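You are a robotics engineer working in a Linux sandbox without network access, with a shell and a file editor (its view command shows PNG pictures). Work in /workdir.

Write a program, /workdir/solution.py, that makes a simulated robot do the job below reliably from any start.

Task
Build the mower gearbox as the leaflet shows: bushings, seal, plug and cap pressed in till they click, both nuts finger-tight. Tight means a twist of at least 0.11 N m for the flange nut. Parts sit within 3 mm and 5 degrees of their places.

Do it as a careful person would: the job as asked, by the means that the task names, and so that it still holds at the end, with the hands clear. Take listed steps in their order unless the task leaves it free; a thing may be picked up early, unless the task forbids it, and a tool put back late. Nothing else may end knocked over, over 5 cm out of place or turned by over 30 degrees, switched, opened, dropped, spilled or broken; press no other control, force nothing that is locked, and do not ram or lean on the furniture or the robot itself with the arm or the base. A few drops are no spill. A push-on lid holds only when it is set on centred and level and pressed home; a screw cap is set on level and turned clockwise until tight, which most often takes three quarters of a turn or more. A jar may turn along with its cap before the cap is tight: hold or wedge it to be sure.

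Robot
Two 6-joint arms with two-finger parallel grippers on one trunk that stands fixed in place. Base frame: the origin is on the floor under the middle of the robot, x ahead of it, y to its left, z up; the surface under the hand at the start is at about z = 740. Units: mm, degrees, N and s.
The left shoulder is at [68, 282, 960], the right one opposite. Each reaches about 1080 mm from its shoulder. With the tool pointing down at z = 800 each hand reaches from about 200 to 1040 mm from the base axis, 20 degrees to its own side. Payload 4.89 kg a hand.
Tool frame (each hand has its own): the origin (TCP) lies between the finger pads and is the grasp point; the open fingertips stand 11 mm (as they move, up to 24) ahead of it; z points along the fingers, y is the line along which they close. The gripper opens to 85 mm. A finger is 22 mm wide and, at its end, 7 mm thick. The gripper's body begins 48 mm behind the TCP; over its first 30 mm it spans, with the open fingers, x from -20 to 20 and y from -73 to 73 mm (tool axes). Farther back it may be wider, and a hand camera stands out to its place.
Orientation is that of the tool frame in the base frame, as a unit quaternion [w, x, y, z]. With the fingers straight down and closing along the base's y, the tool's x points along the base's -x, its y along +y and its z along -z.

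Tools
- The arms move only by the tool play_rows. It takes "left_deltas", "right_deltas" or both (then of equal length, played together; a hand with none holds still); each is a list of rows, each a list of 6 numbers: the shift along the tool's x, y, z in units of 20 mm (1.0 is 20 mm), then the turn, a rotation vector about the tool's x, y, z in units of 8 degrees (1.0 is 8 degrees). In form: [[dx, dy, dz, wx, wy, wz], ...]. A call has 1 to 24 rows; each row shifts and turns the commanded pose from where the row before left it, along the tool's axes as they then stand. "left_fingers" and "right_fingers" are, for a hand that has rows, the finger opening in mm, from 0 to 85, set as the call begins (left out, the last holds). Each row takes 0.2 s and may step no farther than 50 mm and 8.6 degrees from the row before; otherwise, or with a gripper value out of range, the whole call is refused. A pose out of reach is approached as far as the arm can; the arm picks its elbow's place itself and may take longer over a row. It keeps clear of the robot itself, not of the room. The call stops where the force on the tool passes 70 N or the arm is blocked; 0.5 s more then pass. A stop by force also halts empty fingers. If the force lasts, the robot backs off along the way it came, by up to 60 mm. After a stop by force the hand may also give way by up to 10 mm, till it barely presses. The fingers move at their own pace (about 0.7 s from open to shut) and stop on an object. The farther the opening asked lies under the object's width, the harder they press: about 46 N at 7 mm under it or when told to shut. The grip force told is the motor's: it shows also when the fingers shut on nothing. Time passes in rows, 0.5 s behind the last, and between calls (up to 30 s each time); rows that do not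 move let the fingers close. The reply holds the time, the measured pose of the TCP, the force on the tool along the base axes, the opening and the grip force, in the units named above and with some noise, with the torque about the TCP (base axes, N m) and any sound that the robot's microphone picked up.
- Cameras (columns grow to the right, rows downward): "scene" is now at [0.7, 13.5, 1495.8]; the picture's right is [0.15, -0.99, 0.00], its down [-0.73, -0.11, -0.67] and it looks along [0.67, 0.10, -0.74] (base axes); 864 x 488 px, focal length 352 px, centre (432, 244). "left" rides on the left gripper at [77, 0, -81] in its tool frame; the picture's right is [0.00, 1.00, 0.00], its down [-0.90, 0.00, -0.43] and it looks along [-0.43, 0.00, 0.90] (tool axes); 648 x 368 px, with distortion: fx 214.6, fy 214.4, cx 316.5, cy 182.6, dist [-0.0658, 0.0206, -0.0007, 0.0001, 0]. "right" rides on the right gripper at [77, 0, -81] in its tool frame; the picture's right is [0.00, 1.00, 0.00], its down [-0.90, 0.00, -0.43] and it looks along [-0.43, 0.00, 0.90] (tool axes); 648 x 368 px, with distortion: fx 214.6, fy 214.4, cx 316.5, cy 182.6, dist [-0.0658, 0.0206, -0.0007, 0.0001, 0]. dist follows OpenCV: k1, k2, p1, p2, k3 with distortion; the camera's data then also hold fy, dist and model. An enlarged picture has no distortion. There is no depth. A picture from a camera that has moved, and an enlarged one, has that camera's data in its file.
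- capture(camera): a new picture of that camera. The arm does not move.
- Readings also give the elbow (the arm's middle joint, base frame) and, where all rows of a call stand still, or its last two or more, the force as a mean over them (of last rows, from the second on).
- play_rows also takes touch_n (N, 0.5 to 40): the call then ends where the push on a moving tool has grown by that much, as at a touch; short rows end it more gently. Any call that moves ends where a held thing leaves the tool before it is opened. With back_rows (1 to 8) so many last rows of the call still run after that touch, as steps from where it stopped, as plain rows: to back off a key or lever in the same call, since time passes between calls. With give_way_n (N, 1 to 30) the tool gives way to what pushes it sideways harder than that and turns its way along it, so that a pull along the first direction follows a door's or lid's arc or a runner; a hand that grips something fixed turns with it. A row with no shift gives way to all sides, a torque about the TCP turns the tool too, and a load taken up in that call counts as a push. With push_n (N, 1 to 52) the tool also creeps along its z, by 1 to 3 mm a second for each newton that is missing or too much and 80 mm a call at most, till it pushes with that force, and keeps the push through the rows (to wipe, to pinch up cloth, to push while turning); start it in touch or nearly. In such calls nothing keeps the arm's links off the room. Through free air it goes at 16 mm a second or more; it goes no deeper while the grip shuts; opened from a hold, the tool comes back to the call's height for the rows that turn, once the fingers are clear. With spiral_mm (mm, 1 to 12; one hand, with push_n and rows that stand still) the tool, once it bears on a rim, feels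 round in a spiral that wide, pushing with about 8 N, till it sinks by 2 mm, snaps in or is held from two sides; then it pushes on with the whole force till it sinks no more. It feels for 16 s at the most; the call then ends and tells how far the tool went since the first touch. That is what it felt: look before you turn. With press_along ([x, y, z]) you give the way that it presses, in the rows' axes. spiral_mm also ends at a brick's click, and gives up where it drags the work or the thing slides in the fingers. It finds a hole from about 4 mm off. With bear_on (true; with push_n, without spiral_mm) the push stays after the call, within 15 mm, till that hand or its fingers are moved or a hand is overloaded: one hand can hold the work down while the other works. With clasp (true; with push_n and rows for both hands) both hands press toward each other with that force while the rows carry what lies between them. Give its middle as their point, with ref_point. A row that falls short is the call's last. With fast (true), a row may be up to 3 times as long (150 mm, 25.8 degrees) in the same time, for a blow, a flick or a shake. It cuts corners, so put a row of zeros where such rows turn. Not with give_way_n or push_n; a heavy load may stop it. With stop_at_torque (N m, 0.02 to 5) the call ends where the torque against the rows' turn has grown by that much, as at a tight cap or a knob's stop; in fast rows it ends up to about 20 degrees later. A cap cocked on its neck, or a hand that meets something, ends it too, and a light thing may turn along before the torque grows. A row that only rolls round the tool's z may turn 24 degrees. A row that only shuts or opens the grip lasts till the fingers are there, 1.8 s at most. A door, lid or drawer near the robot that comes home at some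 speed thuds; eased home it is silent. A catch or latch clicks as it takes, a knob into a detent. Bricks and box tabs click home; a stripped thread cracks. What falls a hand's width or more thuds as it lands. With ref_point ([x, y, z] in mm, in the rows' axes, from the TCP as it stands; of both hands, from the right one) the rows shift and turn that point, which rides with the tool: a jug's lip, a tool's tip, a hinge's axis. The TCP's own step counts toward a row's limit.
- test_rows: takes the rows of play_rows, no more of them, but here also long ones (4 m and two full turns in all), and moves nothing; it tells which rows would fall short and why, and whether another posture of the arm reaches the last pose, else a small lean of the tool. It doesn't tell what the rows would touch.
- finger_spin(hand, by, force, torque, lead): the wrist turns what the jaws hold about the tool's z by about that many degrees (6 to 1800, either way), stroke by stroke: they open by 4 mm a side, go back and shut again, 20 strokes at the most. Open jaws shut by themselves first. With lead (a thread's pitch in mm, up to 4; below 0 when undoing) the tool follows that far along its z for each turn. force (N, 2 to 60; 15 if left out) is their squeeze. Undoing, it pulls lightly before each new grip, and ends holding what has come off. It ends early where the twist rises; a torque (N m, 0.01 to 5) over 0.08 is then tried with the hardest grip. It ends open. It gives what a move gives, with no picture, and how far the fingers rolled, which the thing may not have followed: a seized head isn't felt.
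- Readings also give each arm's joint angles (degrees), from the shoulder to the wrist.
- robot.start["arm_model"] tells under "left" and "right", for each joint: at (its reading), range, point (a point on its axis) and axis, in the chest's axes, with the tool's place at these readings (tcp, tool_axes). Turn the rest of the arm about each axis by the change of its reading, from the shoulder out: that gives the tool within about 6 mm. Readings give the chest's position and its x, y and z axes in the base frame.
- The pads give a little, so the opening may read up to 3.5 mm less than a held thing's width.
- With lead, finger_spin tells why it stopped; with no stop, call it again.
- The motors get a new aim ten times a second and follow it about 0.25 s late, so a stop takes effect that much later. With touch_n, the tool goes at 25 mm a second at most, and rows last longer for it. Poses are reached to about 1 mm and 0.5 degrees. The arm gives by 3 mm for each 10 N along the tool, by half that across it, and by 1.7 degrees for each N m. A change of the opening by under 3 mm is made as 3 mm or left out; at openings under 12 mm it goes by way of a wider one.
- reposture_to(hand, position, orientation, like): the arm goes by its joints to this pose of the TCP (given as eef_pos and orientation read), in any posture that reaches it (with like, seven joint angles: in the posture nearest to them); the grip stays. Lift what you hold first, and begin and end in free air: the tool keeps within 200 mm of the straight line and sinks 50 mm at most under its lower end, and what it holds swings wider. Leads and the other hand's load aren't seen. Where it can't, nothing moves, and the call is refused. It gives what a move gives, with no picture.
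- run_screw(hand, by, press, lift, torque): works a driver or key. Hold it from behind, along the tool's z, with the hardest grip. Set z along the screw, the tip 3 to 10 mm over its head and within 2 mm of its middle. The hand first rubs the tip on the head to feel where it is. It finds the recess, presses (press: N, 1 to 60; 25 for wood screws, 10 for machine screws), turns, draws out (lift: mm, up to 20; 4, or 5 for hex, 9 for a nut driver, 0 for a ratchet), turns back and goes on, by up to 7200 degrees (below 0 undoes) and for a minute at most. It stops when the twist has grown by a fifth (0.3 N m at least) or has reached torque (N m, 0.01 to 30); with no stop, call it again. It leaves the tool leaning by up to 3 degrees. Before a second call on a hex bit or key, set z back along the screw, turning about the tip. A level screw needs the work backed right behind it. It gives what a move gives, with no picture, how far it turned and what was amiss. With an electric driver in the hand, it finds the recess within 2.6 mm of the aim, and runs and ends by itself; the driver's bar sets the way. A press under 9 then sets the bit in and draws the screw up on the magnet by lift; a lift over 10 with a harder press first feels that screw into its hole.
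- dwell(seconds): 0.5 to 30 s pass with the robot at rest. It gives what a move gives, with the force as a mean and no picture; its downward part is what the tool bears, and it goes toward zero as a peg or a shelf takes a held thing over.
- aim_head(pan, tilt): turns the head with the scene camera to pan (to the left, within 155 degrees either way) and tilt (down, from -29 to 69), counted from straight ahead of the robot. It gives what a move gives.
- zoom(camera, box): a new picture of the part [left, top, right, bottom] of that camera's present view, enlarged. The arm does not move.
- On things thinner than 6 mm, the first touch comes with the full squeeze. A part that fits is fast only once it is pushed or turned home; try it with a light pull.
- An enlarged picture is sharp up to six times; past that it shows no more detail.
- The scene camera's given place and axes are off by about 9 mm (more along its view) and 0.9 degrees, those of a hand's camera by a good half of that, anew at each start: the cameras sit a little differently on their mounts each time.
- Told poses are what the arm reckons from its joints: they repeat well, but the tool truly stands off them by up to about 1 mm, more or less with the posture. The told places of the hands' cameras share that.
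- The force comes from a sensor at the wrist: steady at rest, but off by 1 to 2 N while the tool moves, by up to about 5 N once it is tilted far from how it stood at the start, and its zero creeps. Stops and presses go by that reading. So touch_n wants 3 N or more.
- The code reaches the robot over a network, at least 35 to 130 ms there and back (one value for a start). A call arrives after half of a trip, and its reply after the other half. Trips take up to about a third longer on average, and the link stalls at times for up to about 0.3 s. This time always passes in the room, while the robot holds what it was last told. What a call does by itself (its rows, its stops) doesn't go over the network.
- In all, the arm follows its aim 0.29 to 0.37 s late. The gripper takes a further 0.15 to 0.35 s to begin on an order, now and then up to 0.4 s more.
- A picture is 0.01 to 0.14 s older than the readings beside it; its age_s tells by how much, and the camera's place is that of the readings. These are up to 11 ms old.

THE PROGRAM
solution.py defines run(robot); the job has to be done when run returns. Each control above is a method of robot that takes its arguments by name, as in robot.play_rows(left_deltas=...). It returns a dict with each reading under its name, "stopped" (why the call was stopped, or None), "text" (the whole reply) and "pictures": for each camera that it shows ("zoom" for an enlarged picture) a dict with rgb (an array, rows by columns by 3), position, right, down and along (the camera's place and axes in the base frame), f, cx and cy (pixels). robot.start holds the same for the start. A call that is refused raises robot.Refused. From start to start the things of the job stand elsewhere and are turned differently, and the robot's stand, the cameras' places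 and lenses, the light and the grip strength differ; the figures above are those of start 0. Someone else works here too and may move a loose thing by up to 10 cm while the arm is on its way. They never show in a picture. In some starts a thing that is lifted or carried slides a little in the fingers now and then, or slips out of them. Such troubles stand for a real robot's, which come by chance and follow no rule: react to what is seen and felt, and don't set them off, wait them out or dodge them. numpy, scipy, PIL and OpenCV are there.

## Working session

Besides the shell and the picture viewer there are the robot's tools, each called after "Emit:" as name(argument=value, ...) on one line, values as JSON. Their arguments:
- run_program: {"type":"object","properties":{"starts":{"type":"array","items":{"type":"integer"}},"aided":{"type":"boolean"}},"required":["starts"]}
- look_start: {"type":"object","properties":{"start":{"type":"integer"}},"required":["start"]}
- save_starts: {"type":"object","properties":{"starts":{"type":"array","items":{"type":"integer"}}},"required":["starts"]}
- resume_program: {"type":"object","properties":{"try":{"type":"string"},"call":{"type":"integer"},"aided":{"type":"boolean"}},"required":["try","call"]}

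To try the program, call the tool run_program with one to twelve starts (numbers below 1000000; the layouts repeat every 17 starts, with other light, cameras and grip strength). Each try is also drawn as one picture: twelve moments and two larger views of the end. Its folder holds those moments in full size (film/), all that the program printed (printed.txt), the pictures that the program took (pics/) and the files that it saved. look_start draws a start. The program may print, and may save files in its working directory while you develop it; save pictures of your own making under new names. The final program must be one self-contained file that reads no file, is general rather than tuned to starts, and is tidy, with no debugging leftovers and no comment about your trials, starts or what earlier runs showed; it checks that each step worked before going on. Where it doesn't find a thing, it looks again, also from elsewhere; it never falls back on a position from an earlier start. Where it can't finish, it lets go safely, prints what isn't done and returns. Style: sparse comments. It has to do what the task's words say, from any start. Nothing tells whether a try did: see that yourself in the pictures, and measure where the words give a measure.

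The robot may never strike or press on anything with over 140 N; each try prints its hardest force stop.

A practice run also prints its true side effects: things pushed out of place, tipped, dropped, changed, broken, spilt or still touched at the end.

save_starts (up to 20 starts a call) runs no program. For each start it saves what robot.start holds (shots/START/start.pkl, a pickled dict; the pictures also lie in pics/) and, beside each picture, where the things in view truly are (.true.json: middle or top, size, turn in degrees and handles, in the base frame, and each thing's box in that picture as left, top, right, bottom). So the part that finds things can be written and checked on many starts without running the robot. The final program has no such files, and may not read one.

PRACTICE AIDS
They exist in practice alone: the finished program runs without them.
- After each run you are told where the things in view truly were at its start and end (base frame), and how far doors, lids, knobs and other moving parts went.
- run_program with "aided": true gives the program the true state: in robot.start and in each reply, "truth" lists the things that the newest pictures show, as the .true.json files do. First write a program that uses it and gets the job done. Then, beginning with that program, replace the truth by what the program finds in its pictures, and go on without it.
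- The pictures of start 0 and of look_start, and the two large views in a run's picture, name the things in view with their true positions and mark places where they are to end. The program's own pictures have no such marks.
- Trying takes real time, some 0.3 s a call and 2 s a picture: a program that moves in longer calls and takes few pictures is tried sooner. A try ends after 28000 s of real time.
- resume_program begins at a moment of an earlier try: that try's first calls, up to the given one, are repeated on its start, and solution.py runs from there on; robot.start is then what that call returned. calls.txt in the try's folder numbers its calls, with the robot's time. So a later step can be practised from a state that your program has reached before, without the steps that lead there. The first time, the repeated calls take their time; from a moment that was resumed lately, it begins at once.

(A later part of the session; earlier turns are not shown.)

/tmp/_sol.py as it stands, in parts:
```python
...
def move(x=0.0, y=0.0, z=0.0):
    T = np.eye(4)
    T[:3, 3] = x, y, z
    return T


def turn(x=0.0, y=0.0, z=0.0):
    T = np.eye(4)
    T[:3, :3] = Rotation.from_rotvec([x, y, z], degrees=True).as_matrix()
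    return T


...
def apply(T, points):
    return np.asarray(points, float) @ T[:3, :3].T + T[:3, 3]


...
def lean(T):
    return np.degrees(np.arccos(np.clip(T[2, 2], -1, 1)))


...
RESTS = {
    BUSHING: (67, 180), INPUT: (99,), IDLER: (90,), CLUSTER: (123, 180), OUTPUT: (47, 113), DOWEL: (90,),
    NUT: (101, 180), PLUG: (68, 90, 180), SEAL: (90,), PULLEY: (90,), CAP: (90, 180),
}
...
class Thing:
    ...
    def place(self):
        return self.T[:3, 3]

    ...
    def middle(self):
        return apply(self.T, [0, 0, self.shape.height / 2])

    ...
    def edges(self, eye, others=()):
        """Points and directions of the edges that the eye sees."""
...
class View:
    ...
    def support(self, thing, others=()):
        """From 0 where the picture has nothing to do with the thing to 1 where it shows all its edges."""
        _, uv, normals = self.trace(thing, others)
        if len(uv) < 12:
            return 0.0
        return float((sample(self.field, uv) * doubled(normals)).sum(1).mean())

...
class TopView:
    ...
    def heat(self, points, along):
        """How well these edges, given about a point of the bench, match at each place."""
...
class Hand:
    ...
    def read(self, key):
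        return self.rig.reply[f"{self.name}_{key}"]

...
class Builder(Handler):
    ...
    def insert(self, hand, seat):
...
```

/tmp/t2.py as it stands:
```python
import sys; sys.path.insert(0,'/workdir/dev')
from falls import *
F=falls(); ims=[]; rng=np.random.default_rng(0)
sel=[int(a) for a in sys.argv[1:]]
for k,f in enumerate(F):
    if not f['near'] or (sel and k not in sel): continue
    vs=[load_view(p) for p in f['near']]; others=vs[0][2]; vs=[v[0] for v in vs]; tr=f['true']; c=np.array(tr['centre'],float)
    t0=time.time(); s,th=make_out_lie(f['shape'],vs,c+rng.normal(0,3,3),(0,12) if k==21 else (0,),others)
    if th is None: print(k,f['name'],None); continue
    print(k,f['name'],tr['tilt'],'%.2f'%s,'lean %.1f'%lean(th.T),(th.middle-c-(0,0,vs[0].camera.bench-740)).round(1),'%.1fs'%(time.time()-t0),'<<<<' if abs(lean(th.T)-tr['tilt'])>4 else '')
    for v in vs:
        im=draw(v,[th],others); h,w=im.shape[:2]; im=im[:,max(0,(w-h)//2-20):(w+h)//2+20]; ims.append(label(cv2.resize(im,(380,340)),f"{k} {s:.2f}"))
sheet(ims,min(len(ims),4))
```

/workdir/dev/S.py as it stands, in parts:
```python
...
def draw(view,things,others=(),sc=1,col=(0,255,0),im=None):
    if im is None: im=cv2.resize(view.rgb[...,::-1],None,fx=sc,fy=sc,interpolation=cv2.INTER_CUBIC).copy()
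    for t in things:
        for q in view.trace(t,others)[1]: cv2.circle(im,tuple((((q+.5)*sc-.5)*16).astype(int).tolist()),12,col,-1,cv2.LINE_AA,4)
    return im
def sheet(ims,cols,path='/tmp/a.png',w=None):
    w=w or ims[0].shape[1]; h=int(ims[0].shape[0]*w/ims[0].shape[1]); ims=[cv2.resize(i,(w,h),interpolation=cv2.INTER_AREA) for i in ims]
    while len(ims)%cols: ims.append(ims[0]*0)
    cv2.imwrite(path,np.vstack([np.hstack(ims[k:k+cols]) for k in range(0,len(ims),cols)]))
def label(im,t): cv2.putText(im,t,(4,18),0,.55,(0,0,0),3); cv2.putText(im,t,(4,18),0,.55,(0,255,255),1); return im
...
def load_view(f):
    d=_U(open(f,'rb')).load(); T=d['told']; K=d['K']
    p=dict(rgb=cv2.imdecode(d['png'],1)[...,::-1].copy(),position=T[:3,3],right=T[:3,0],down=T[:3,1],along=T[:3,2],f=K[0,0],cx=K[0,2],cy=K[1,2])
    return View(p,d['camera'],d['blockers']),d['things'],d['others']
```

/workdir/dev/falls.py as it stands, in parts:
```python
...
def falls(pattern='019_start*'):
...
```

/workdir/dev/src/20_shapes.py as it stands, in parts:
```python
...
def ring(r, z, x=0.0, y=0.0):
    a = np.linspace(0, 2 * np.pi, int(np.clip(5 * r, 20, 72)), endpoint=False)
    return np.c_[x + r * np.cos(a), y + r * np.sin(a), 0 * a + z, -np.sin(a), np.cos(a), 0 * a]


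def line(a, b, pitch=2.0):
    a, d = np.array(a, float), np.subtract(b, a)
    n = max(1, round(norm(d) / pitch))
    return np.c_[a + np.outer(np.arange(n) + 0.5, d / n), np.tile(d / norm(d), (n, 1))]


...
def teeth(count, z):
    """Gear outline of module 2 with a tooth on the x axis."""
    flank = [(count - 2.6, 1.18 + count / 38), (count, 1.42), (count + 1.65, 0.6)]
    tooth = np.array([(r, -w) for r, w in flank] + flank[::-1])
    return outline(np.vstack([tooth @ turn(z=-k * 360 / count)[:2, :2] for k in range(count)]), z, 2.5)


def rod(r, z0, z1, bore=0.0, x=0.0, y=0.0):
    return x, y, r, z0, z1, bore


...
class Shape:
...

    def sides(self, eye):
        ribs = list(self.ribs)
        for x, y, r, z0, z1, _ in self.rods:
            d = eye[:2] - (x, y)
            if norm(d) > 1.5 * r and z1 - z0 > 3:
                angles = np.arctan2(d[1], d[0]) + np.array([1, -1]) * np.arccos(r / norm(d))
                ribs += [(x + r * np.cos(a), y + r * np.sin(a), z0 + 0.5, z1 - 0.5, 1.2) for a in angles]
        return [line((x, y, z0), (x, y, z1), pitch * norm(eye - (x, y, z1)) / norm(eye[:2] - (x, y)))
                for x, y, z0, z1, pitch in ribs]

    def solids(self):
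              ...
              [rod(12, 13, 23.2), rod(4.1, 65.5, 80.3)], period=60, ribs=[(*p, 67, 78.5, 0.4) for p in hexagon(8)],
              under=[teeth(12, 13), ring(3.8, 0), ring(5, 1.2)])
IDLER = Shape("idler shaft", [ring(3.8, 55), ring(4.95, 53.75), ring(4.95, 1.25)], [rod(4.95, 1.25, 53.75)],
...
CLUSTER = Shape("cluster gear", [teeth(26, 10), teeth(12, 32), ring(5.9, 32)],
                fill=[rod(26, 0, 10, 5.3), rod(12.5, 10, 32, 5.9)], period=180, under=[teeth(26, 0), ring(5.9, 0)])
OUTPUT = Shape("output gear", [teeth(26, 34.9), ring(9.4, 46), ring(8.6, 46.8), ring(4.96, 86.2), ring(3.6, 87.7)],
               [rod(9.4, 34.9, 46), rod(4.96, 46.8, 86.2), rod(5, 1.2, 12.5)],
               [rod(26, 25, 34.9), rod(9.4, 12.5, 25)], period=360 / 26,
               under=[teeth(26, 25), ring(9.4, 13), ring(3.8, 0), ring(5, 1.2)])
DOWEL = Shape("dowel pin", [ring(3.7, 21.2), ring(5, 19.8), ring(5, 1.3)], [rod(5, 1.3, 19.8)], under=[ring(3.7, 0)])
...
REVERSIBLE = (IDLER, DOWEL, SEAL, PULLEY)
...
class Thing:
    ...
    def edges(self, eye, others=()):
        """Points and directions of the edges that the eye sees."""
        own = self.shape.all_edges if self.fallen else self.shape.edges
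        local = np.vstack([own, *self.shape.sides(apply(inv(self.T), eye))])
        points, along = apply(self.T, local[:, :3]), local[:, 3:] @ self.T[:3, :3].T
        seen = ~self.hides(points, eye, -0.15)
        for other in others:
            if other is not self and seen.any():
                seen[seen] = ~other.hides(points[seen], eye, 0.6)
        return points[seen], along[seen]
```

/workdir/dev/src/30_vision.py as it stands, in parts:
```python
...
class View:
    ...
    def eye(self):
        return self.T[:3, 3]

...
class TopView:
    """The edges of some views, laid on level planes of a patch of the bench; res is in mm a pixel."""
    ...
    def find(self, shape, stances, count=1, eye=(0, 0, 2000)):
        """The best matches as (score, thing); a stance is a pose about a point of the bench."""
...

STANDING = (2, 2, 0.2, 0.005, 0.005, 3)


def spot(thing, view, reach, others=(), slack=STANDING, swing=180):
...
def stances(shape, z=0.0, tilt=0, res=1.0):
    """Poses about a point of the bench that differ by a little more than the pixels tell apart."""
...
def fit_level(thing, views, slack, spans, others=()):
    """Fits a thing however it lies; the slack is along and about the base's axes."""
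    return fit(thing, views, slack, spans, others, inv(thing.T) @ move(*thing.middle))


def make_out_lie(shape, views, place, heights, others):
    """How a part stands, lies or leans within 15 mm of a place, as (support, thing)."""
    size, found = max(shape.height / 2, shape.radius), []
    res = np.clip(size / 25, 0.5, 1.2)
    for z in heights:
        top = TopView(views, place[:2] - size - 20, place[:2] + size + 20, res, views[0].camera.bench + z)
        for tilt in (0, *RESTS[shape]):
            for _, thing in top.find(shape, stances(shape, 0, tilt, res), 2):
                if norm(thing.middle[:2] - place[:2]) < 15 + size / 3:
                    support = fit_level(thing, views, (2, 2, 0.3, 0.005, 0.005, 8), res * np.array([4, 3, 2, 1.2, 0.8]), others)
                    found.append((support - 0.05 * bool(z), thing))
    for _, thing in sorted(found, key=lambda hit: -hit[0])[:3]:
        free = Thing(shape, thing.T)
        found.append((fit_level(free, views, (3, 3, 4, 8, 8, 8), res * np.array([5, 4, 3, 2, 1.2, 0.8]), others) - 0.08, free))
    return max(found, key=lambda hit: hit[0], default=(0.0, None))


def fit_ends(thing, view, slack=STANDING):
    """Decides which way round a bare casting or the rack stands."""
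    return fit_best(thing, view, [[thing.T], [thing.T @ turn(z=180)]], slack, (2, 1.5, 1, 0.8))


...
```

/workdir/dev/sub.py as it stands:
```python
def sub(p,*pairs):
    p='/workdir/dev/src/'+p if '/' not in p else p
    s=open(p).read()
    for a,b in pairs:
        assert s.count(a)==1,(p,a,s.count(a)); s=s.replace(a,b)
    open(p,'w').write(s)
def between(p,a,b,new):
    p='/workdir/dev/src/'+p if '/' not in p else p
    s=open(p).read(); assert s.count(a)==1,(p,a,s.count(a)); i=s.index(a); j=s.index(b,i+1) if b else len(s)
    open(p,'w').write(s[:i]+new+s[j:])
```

View /tmp/a.png

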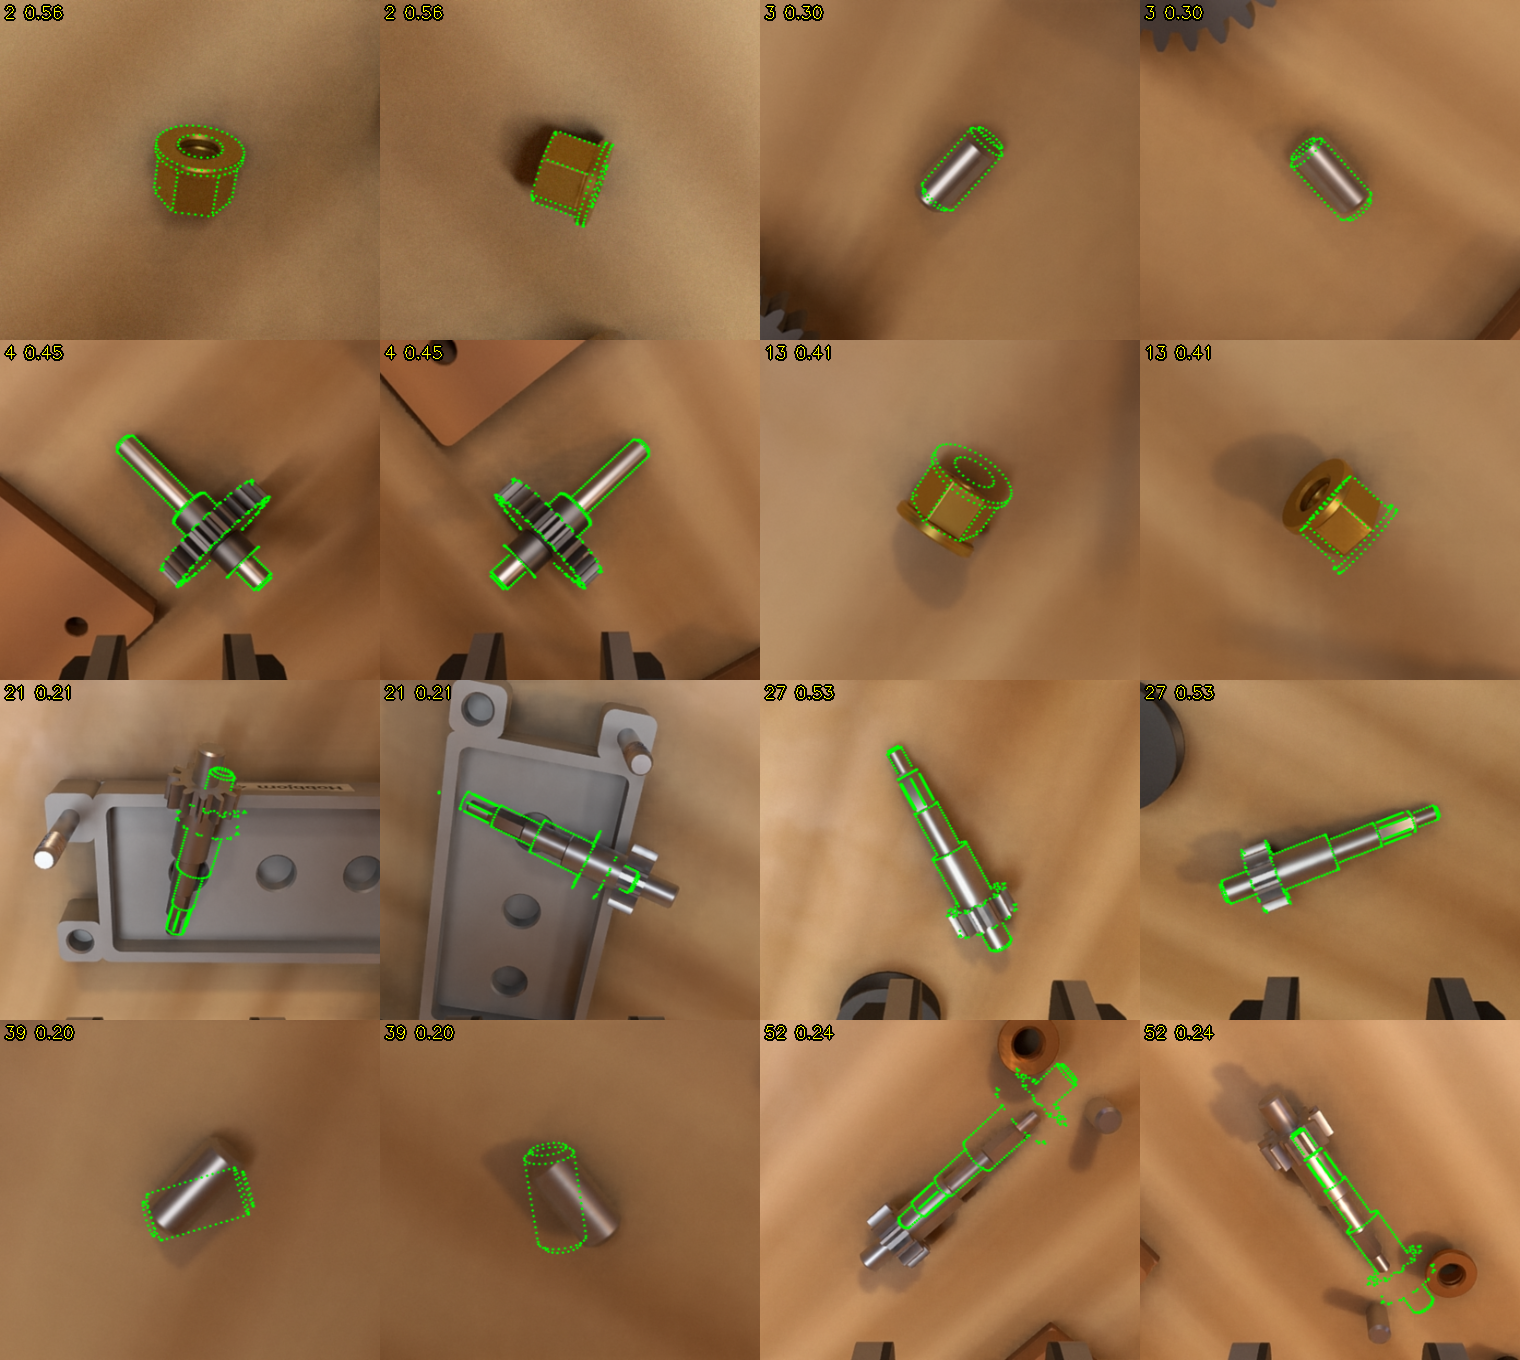

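```bash
cd /workdir/dev; python3 - <<'E'
exec(open('/workdir/dev/sub.py').read())
between('30_vision.py','def make_out_lie','def fit_ends','''def make_out_lie(shape, views, place, heights, others):
    """How a part stands, lies or leans near a place, as (support, thing)."""
    size, found = max(shape.height / 2, shape.radius), []
    res = np.clip(size / 25, 0.5, 1.2)
    spans = res * np.array([5, 4, 3, 2, 1.2, 0.8])
    for view, z in product(views, heights):
        top = TopView([view], place[:2] - size - 18, place[:2] + size + 18, res, view.camera.bench + z)
        for tilt in (0, *RESTS[shape]):
            for group in np.array_split(stances(shape, 0, tilt, res), 6 if tilt % 180 else 1):
                thing = top.find(shape, group, 1, view.eye - (*place[:2], top.bench))[0][1]
                fit_level(thing, [view], LYING, spans[2:4], others)
                found.append((fit_level(thing, views, LYING, spans[1:], others) - 0.05 * bool(z), thing))
    for _, thing in sorted(found, key=lambda hit: -hit[0])[:4]:
        free = Thing(shape, thing.T)
        found.append((fit_level(free, views, (3, 3, 4, 8, 8, 8), spans, others) - 0.08, free))
    return max(found, key=lambda hit: hit[0])


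''')
sub('30_vision.py',("STANDING = (2, 2, 0.2, 0.005, 0.005, 3)\n","STANDING = (2, 2, 0.2, 0.005, 0.005, 3)\nLYING = (2, 2, 0.3, 0.005, 0.005, 8)\n"))
E
sed -i 's/(0,12) if k==21/(0,8,16,24) if k==21/' /tmp/t2.py; python3 /tmp/t2.py | awk '{printf "%s | ", $0; if (NR%2==0) print ""}'
```

```text
0 oil seal 90 0.62 lean 90.0 [ 0.2  0.9 -0. ] 1.9s  | 2 flange nut 101 0.56 lean 101.0 [ 0.5  1.1 -0.1] 1.6s  | 
3 dowel pin 90 0.41 lean 90.0 [1.4 0.2 0.1] 1.3s  | 4 output gear 113 0.45 lean 113.0 [0.1 0.7 0.6] 4.5s  | 
5 bushing 180 0.87 lean 180.0 [0.1 0.7 0. ] 1.8s  | 6 idler shaft 90 0.82 lean 90.0 [-0.7  0.7  0.1] 1.2s  | 
7 bushing 67 0.70 lean 67.0 [-0.3  0.4  1. ] 1.9s  | 8 cluster gear 122 0.61 lean 122.3 [ 0.4  0.6 -1.2] 2.0s  | 
9 pulley 13 0.81 lean 12.2 [0.  0.7 1. ] 1.4s  | 10 vent plug 90 0.62 lean 90.0 [0.4 1.  0. ] 2.3s  | 
11 bushing 180 0.83 lean 180.0 [ 0.4  0.4 -0.5] 1.5s  | 12 input shaft 99 0.50 lean 99.0 [-0.6  0.6 -0.1] 2.3s  | 
13 flange nut 101 0.55 lean 101.0 [-0.3  0.2 -0.3] 1.7s  | 14 vent plug 68 0.71 lean 68.0 [-0.5  0.1 -0.2] 3.1s  | 
15 output gear 47 0.49 lean 47.5 [-0.1 -0.3 -0.1] 4.7s  | 16 bushing 67 0.69 lean 67.0 [-0.1  0.4  0.4] 2.0s  | 
17 idler shaft 90 0.82 lean 90.0 [ 0.5 -0.3 -0.3] 1.3s  | 18 bushing 67 0.70 lean 67.0 [ 0.1 -0.5  0.3] 1.7s  | 
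20 dowel pin 90 0.58 lean 90.0 [0.4 0.1 0.1] 1.0s  | 21 input shaft 105 0.33 lean 99.0 [  7.7 -21.3 -17.1] 8.5s <<<< | 
22 dowel pin 90 0.57 lean 90.0 [ 0.3 -0.2  0.2] 1.1s  | 23 pulley 90 0.82 lean 90.0 [ 0.2 -0.6 -0.3] 1.2s  | 
24 cluster gear 180 0.87 lean 180.0 [-0.3 -0.   0.2] 1.6s  | 25 idler shaft 90 0.80 lean 90.0 [-0.2  0.1  0.1] 1.6s  | 
26 oil seal 90 0.77 lean 90.0 [1.6 0.1 0.1] 2.0s  | 27 input shaft 99 0.53 lean 99.0 [-0.  -0.1 -0.2] 3.0s  | 
28 flange nut 101 0.61 lean 101.0 [-0.1 -0.7  0. ] 1.6s  | 29 vent plug 90 0.66 lean 90.0 [ 1.2 -0.3  0. ] 2.9s  | 
30 dowel pin 90 0.56 lean 90.0 [ 1.2 -0.2  0.2] 1.2s  | 38 idler shaft 0 0.76 lean 0.7 [0.7 1.  0.9] 1.0s  | 
39 dowel pin 90 0.46 lean 90.0 [ 0.7  1.4 -0. ] 1.5s  | 41 vent plug 90 0.62 lean 90.0 [0.7 0.7 0.2] 2.9s  | 
42 flange nut 101 0.56 lean 101.0 [0.9 0.7 0.2] 1.6s  | 43 output gear 113 0.46 lean 113.1 [0.4 1.4 0.4] 4.6s  | 
44 bushing 180 0.81 lean 180.0 [1.  1.6 0.1] 2.0s  | 52 input shaft 99 0.30 lean 99.0 [ 2.  42.9 -0.1] 3.1s  | 
53 bushing 180 0.84 lean 180.0 [ 0.3 -0.3 -0.5] 2.1s  | 54 bushing 180 0.85 lean 180.0 [-0.   0.4 -0.2] 2.2s  | 
55 oil seal 90 0.79 lean 90.0 [-0.2 -0.2  0.5] 1.9s  | 57 output gear 113 0.48 lean 113.2 [0.2 0.1 0.5] 4.5s  | 
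58 dowel pin 90 0.57 lean 90.0 [ 0.1  0.  -0.3] 1.3s  | 59 bushing 180 0.85 lean 180.0 [-0.2 -0.1 -0.5] 1.8s  | 
60 cluster gear 123 0.63 lean 123.0 [ 0.1  0.1 -0.1] 1.7s  | 61 dowel pin 90 0.46 lean 90.0 [0.6 0.3 0.3] 1.1s  | 
62 idler shaft 90 0.80 lean 90.0 [-0.4 -0.2  0.4] 1.2s  | 64 vent plug 180 0.80 lean 180.0 [-0.3 -0.4  0. ] 3.2s  | 
```

```bash
cd /workdir/dev; sed -i 's/else (0,),others)/else (0,),())/' /tmp/t2.py; python3 /tmp/t2.py 52 21 0 54
```

```text
0 oil seal 90 0.63 lean 90.0 [ 0.2  0.9 -0. ] 1.1s 
21 input shaft 105 0.29 lean 99.0 [-47.7   3.7 -17.3] 6.4s <<<<
52 input shaft 99 0.27 lean 99.0 [  6.2 -24.9  -0.2] 1.9s 
54 bushing 180 0.85 lean 180.0 [-0.   0.4 -0.2] 1.1s 
```

View /tmp/a.png

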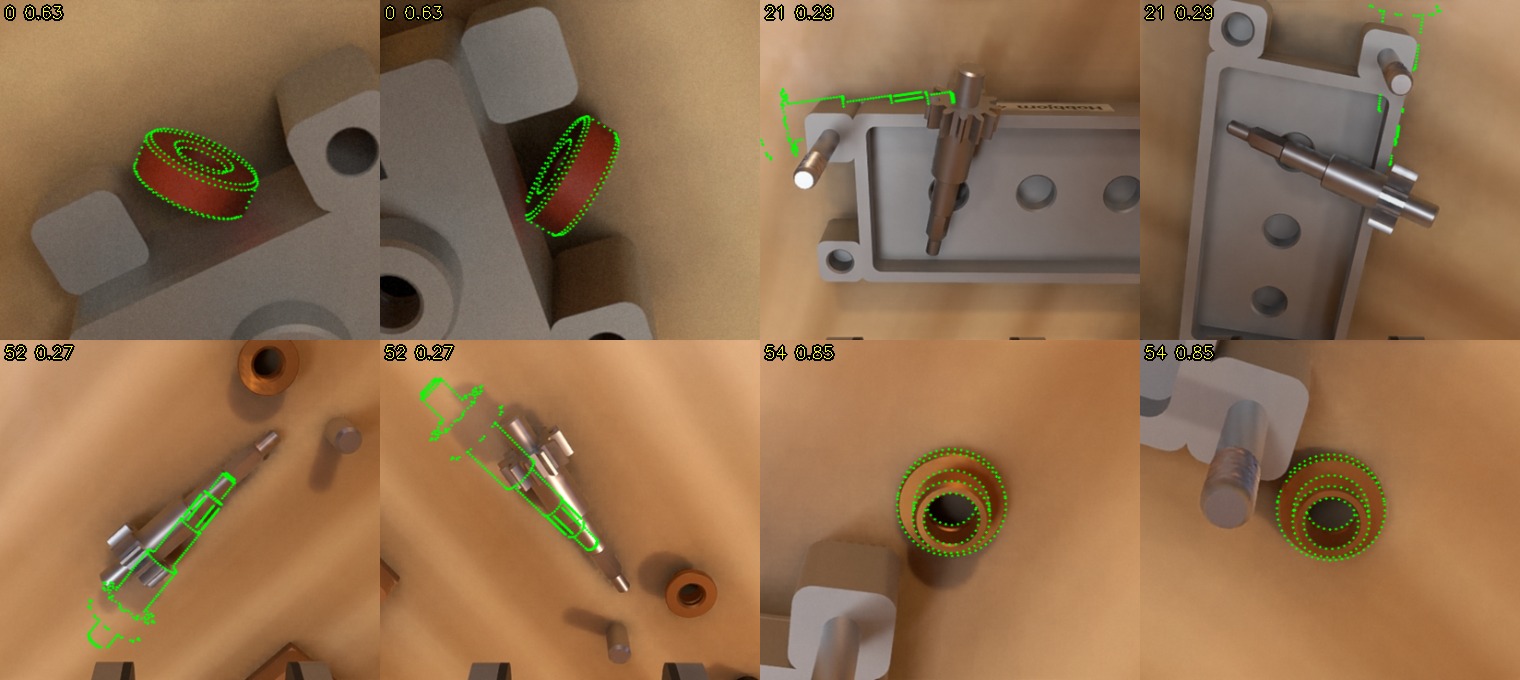

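```bash
cd /workdir/dev; cat > /tmp/t3.py <<'E'
import sys; sys.path.insert(0,'/workdir/dev')
from falls import *
F=falls(); ims=[]
for k in (52,12,27):
    f=F[k]; vs=[load_view(p)[0] for p in f['near']]; tr=f['true']; c=np.array(tr['centre'],float); sh=f['shape']
    best=[]
    for T in stances(sh,0,99,1.2):
        t=Thing(sh,move(*c[:2],vs[0].camera.bench)@T); best.append((np.mean([v.support(t) for v in vs]),t))
    best.sort(key=lambda h:-h[0]); r=[]
    for s,t in best[:12]: r.append((fit_level(t,vs,LYING,(4,3,2,1.4,1)),t))
    s,t=max(r,key=lambda h:h[0]); print(k,s,t.middle-c,[round(v.support(t),2) for v in vs])
    for v in vs:
        top=TopView([v],c[:2]-64,c[:2]+64,1.2,v.camera.bench); base=np.array([*t.middle[:2],top.bench])
        pts,al=Thing(sh,move(*-base)@t.T).edges(v.eye-base); h=top.heat(pts,al); ij=np.int32((base[:2]-top.low)/1.2+.5)
        print('  heat at truth %.3f max %.3f'%(h[ij[1]-1:ij[1]+2,ij[0]-1:ij[0]+2].max(),h.max()),len(pts), top.find(sh,stances(sh,0,99,1.2),1,v.eye-base)[0][0])
        ims.append(draw(v,[t],sc=1.5)[:,150:820])
sheet(ims,2)
E
python3 /tmp/t3.py
```

```text
52 0.32074999770260954 [0.16 0.1  0.4 ] [0.34, 0.3]
  heat at truth 0.124 max 0.214 415 0.2616468369960785
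  heat at truth 0.160 max 0.201 373 0.26271554827690125
12 0.4957835482820905 [-0.63  0.57  0.15] [0.57, 0.42]
  heat at truth 0.224 max 0.234 400 0.2966421842575073
  heat at truth 0.218 max 0.218 371 0.24889154732227325
27 0.5335961061875458 [-0.02 -0.06  0.59] [0.51, 0.55]
  heat at truth 0.250 max 0.250 417 0.25930076837539673
  heat at truth 0.276 max 0.276 409 0.2897323668003082
```

View /tmp/a.png

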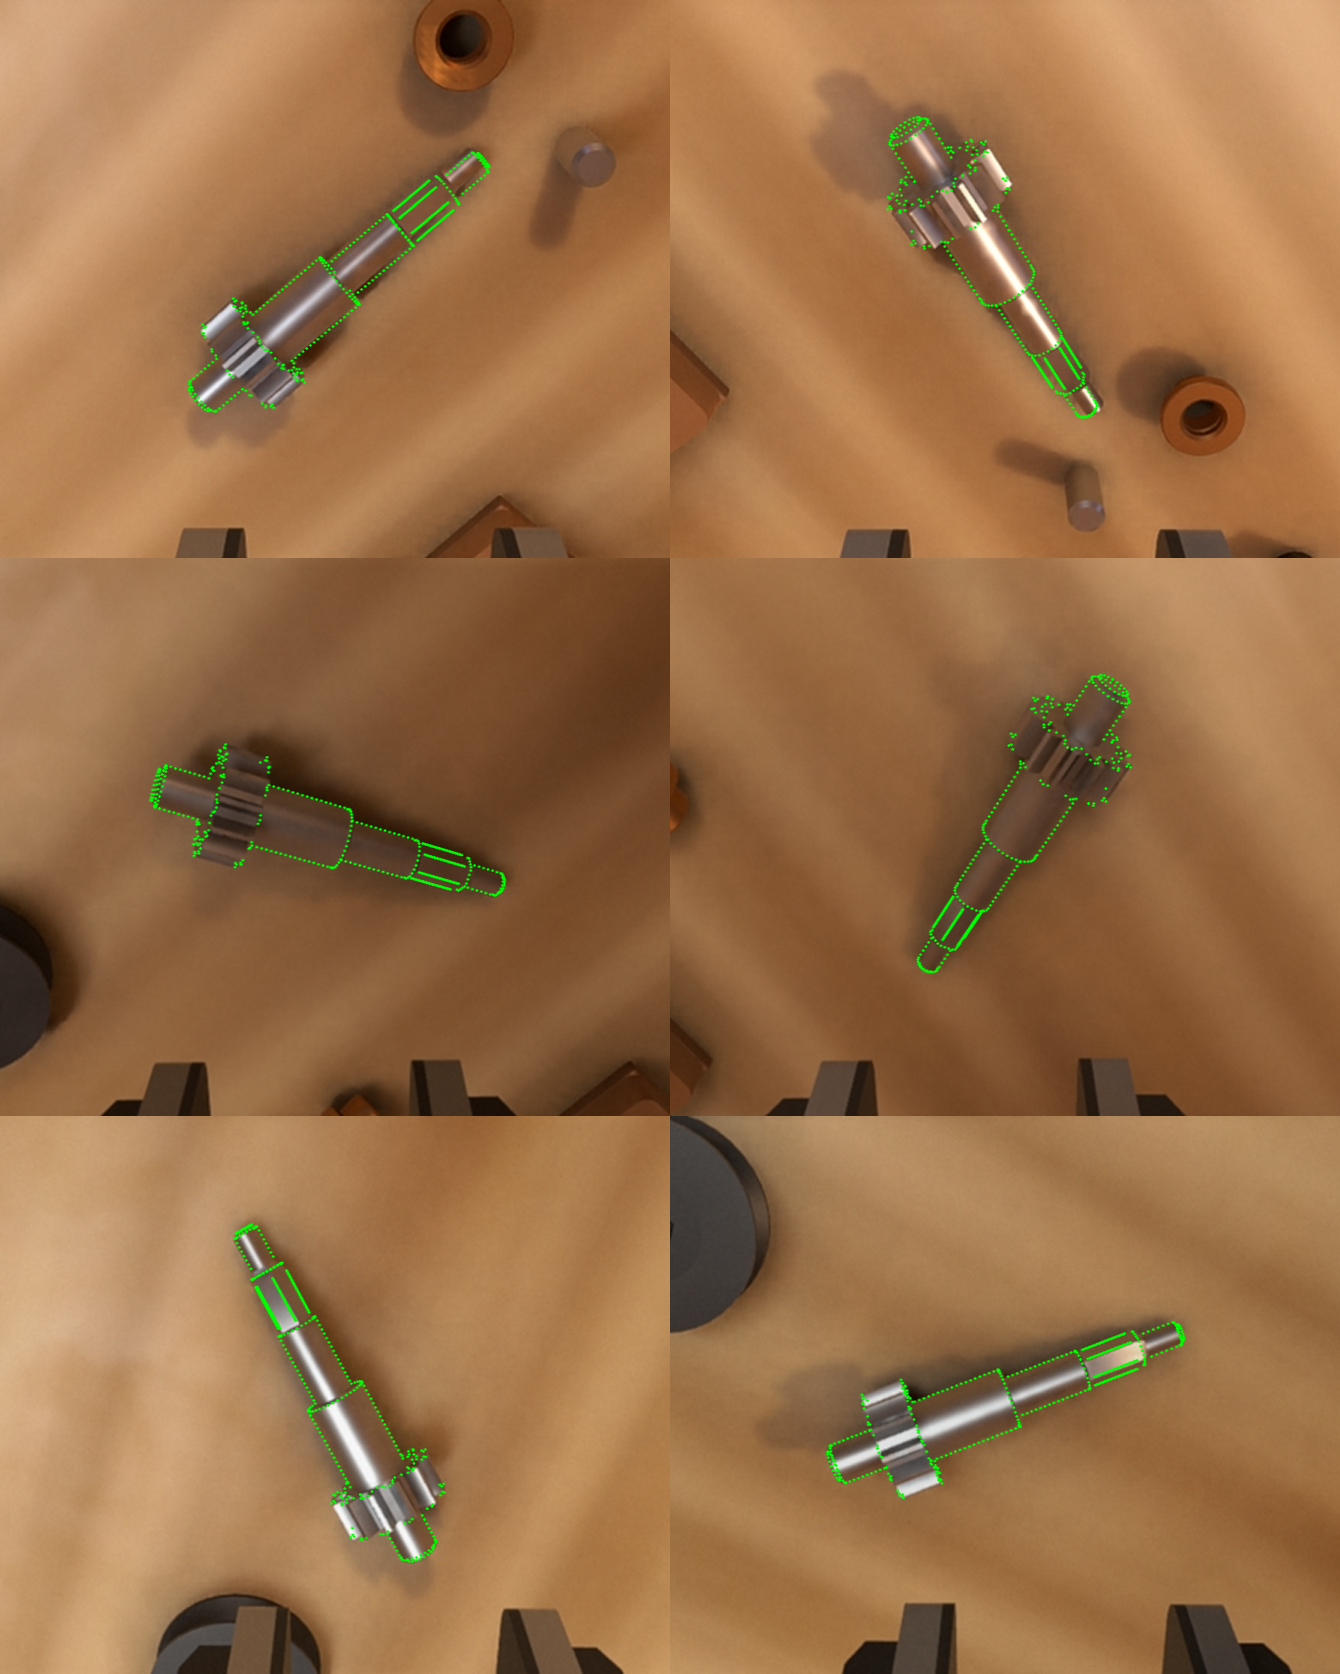

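```bash
cd /workdir/dev; python3 - <<'E'
exec(open('/workdir/dev/sub.py').read())
sub('20_shapes.py',
('''def rod(r, z0''','''def crests(count, z0, z1):
    """The edges along the tips of a gear's teeth."""
    tips = [apply(turn(z=k * 360 / count), (count + 1.65, y, 0))[:2] for k in range(count) for y in (-0.6, 0.6)]
    return np.vstack([line((*p, z0), (*p, z1), count / 10) for p in tips])


def rod(r, z0'''),
("under=[teeth(12, 13), ring(3.8, 0), ring(5, 1.2)]","under=[teeth(12, 13), crests(12, 13, 23), ring(3.8, 0), ring(5, 1.2)]"),
("period=180, under=[teeth(26, 0), ring(5.9, 0)])","period=180,\n                under=[teeth(26, 0), crests(26, 0, 10), ring(5.9, 0)])"),
("under=[teeth(26, 25), ring(9.4, 13)","under=[teeth(26, 25), crests(26, 25, 35), ring(9.4, 13)"),
('''    def sides(self, eye):
        ribs = list(self.ribs)
''','''    def lines(self, eye, fallen):
        """All edges that may show from there."""
        ribs = [] if fallen else list(self.ribs)
'''),
('''        return [line((x, y, z0), (x, y, z1), pitch * norm(eye - (x, y, z1)) / norm(eye[:2] - (x, y)))
                for x, y, z0, z1, pitch in ribs]
''','''        sides = [line((x, y, z0), (x, y, z1), pitch * norm(eye - (x, y, z1)) / norm(eye[:2] - (x, y)))
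                 for x, y, z0, z1, pitch in ribs]
        return np.vstack([self.all_edges if fallen else self.edges, *sides])
'''),
('''        own = self.shape.all_edges if self.fallen else self.shape.edges
        local = np.vstack([own, *self.shape.sides(apply(inv(self.T), eye))])
''','''        local = self.shape.lines(apply(inv(self.T), eye), self.fallen)
'''))
sub('30_vision.py',("def make_out_lie(shape, views, place, heights, others):","def make_out_lie(shape, views, place, heights):"),
("spans[2:4], others)","spans[2:4])"),("spans[1:], others)","spans[1:])"),("8, 8, 8), spans, others)","8, 8, 8), spans)"),
("    return max(found, key=lambda hit: hit[0])\n","    FOUND[:] = found\n    return max(found, key=lambda hit: hit[0])\n"))
E
cat > /tmp/t2.py <<'E'
import sys; sys.path.insert(0,'/workdir/dev')
from falls import *
import S; FOUND=S.FOUND=[]
F=falls(); ims=[]; rng=np.random.default_rng(0)
sel=[int(a) for a in sys.argv[1:]]
for k,f in enumerate(F):
    if not f['near'] or (sel and k not in sel): continue
    vs=[load_view(p) for p in f['near']]; others=vs[0][2]; vs=[v[0] for v in vs]; tr=f['true']; c=np.array(tr['centre'],float)
    t0=time.time(); s,th=make_out_lie(f['shape'],vs,c+rng.normal(0,3,3),(0,8,16,24) if k==21 else (0,))
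    def differs(a,b):
        d=a.T[:3,2]@b.T[:3,2]; d=abs(d) if a.shape in REVERSIBLE else d
        return d<0.95 or norm(a.middle-b.middle)>3
    second=max([x for x,t in FOUND if differs(t,th)],default=0)
    print(k,f['name'][:6],tr['tilt'],'%.2f/%.2f'%(s,second),'%.0f'%lean(th.T),'%.1f'%norm(th.middle-c-(0,0,vs[0].camera.bench-740)),'%.0fs'%(time.time()-t0),'<<<<' if abs(lean(th.T)-tr['tilt'])>4 or norm(th.middle-c)>4 else '')
    for v in vs:
        im=draw(v,[th]); h,w=im.shape[:2]; im=im[:,max(0,(w-h)//2-20):(w+h)//2+20]; ims.append(label(cv2.resize(im,(380,340)),f"{k} {s:.2f}"))
sheet(ims,min(len(ims),4))
E
python3 /tmp/t2.py | sort -k2,2 | awk '{printf "%-45s | ", $0; if (NR%3==0) print ""}'
```

```text
11 bushin 180 0.83/0.45 180 0.7 1s            | 16 bushin 67 0.69/0.36 67 0.5 1s              | 18 bushin 67 0.70/0.29 67 0.6 1s              | 
44 bushin 180 0.81/0.49 180 1.9 1s            | 5 bushin 180 0.87/0.52 180 0.7 1s             | 53 bushin 180 0.84/0.44 180 0.6 1s            | 
54 bushin 180 0.85/0.50 180 0.5 1s            | 59 bushin 180 0.85/0.44 180 0.5 1s            | 7 bushin 67 0.70/0.37 67 1.1 1s               | 
24 cluste 180 0.75/0.10 180 0.4 1s            | 60 cluste 123 0.66/0.14 123 0.2 2s            | 8 cluste 122 0.59/0.13 122 1.3 2s             | 
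20 dowel  90 0.58/0.16 90 0.4 1s              | 22 dowel  90 0.57/0.32 90 0.4 1s              | 3 dowel  90 0.41/0.23 90 1.4 1s               | 
30 dowel  90 0.56/0.26 90 1.3 1s              | 39 dowel  90 0.46/0.22 90 1.6 1s              | 58 dowel  90 0.57/0.12 90 0.3 1s              | 
61 dowel  90 0.46/0.20 90 0.8 1s              | 13 flange 101 0.55/0.43 101 0.5 1s            | 2 flange 101 0.56/0.32 101 1.2 1s             | 
28 flange 101 0.61/0.41 101 0.7 1s            | 42 flange 101 0.56/0.31 101 1.1 1s            | 17 idler  90 0.82/0.48 90 0.7 1s              | 
25 idler  90 0.80/0.43 90 0.2 1s              | 38 idler  0 0.66/0.40 1 1.8 1s                | 6 idler  90 0.82/0.37 90 0.9 1s               | 
62 idler  90 0.80/0.37 90 0.6 1s              | 12 input  99 0.44/0.13 99 0.7 2s              | 21 input  105 0.37/0.26 105 0.9 7s            | 
27 input  99 0.49/0.16 99 0.1 2s              | 52 input  99 0.41/0.19 99 0.6 2s              | 0 oil se 90 0.63/0.19 90 1.0 1s               | 
26 oil se 90 0.77/0.43 90 1.6 1s              | 55 oil se 90 0.79/0.39 90 0.6 1s              | 15 output 47 0.51/0.14 47 0.3 3s              | 
4 output 113 0.54/0.27 113 1.0 3s             | 43 output 113 0.49/0.18 113 1.5 4s            | 57 output 113 0.53/0.15 113 0.7 4s            | 
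23 pulley 90 0.82/0.16 90 0.7 1s              | 9 pulley 13 0.81/0.32 12 1.2 1s               | 10 vent p 90 0.62/0.33 90 1.1 2s              | 
14 vent p 68 0.71/0.49 68 0.5 1s              | 29 vent p 90 0.66/0.30 90 1.3 2s              | 41 vent p 90 0.62/0.31 90 1.0 2s              | 
64 vent p 180 0.80/0.50 180 0.5 2s            | 
```

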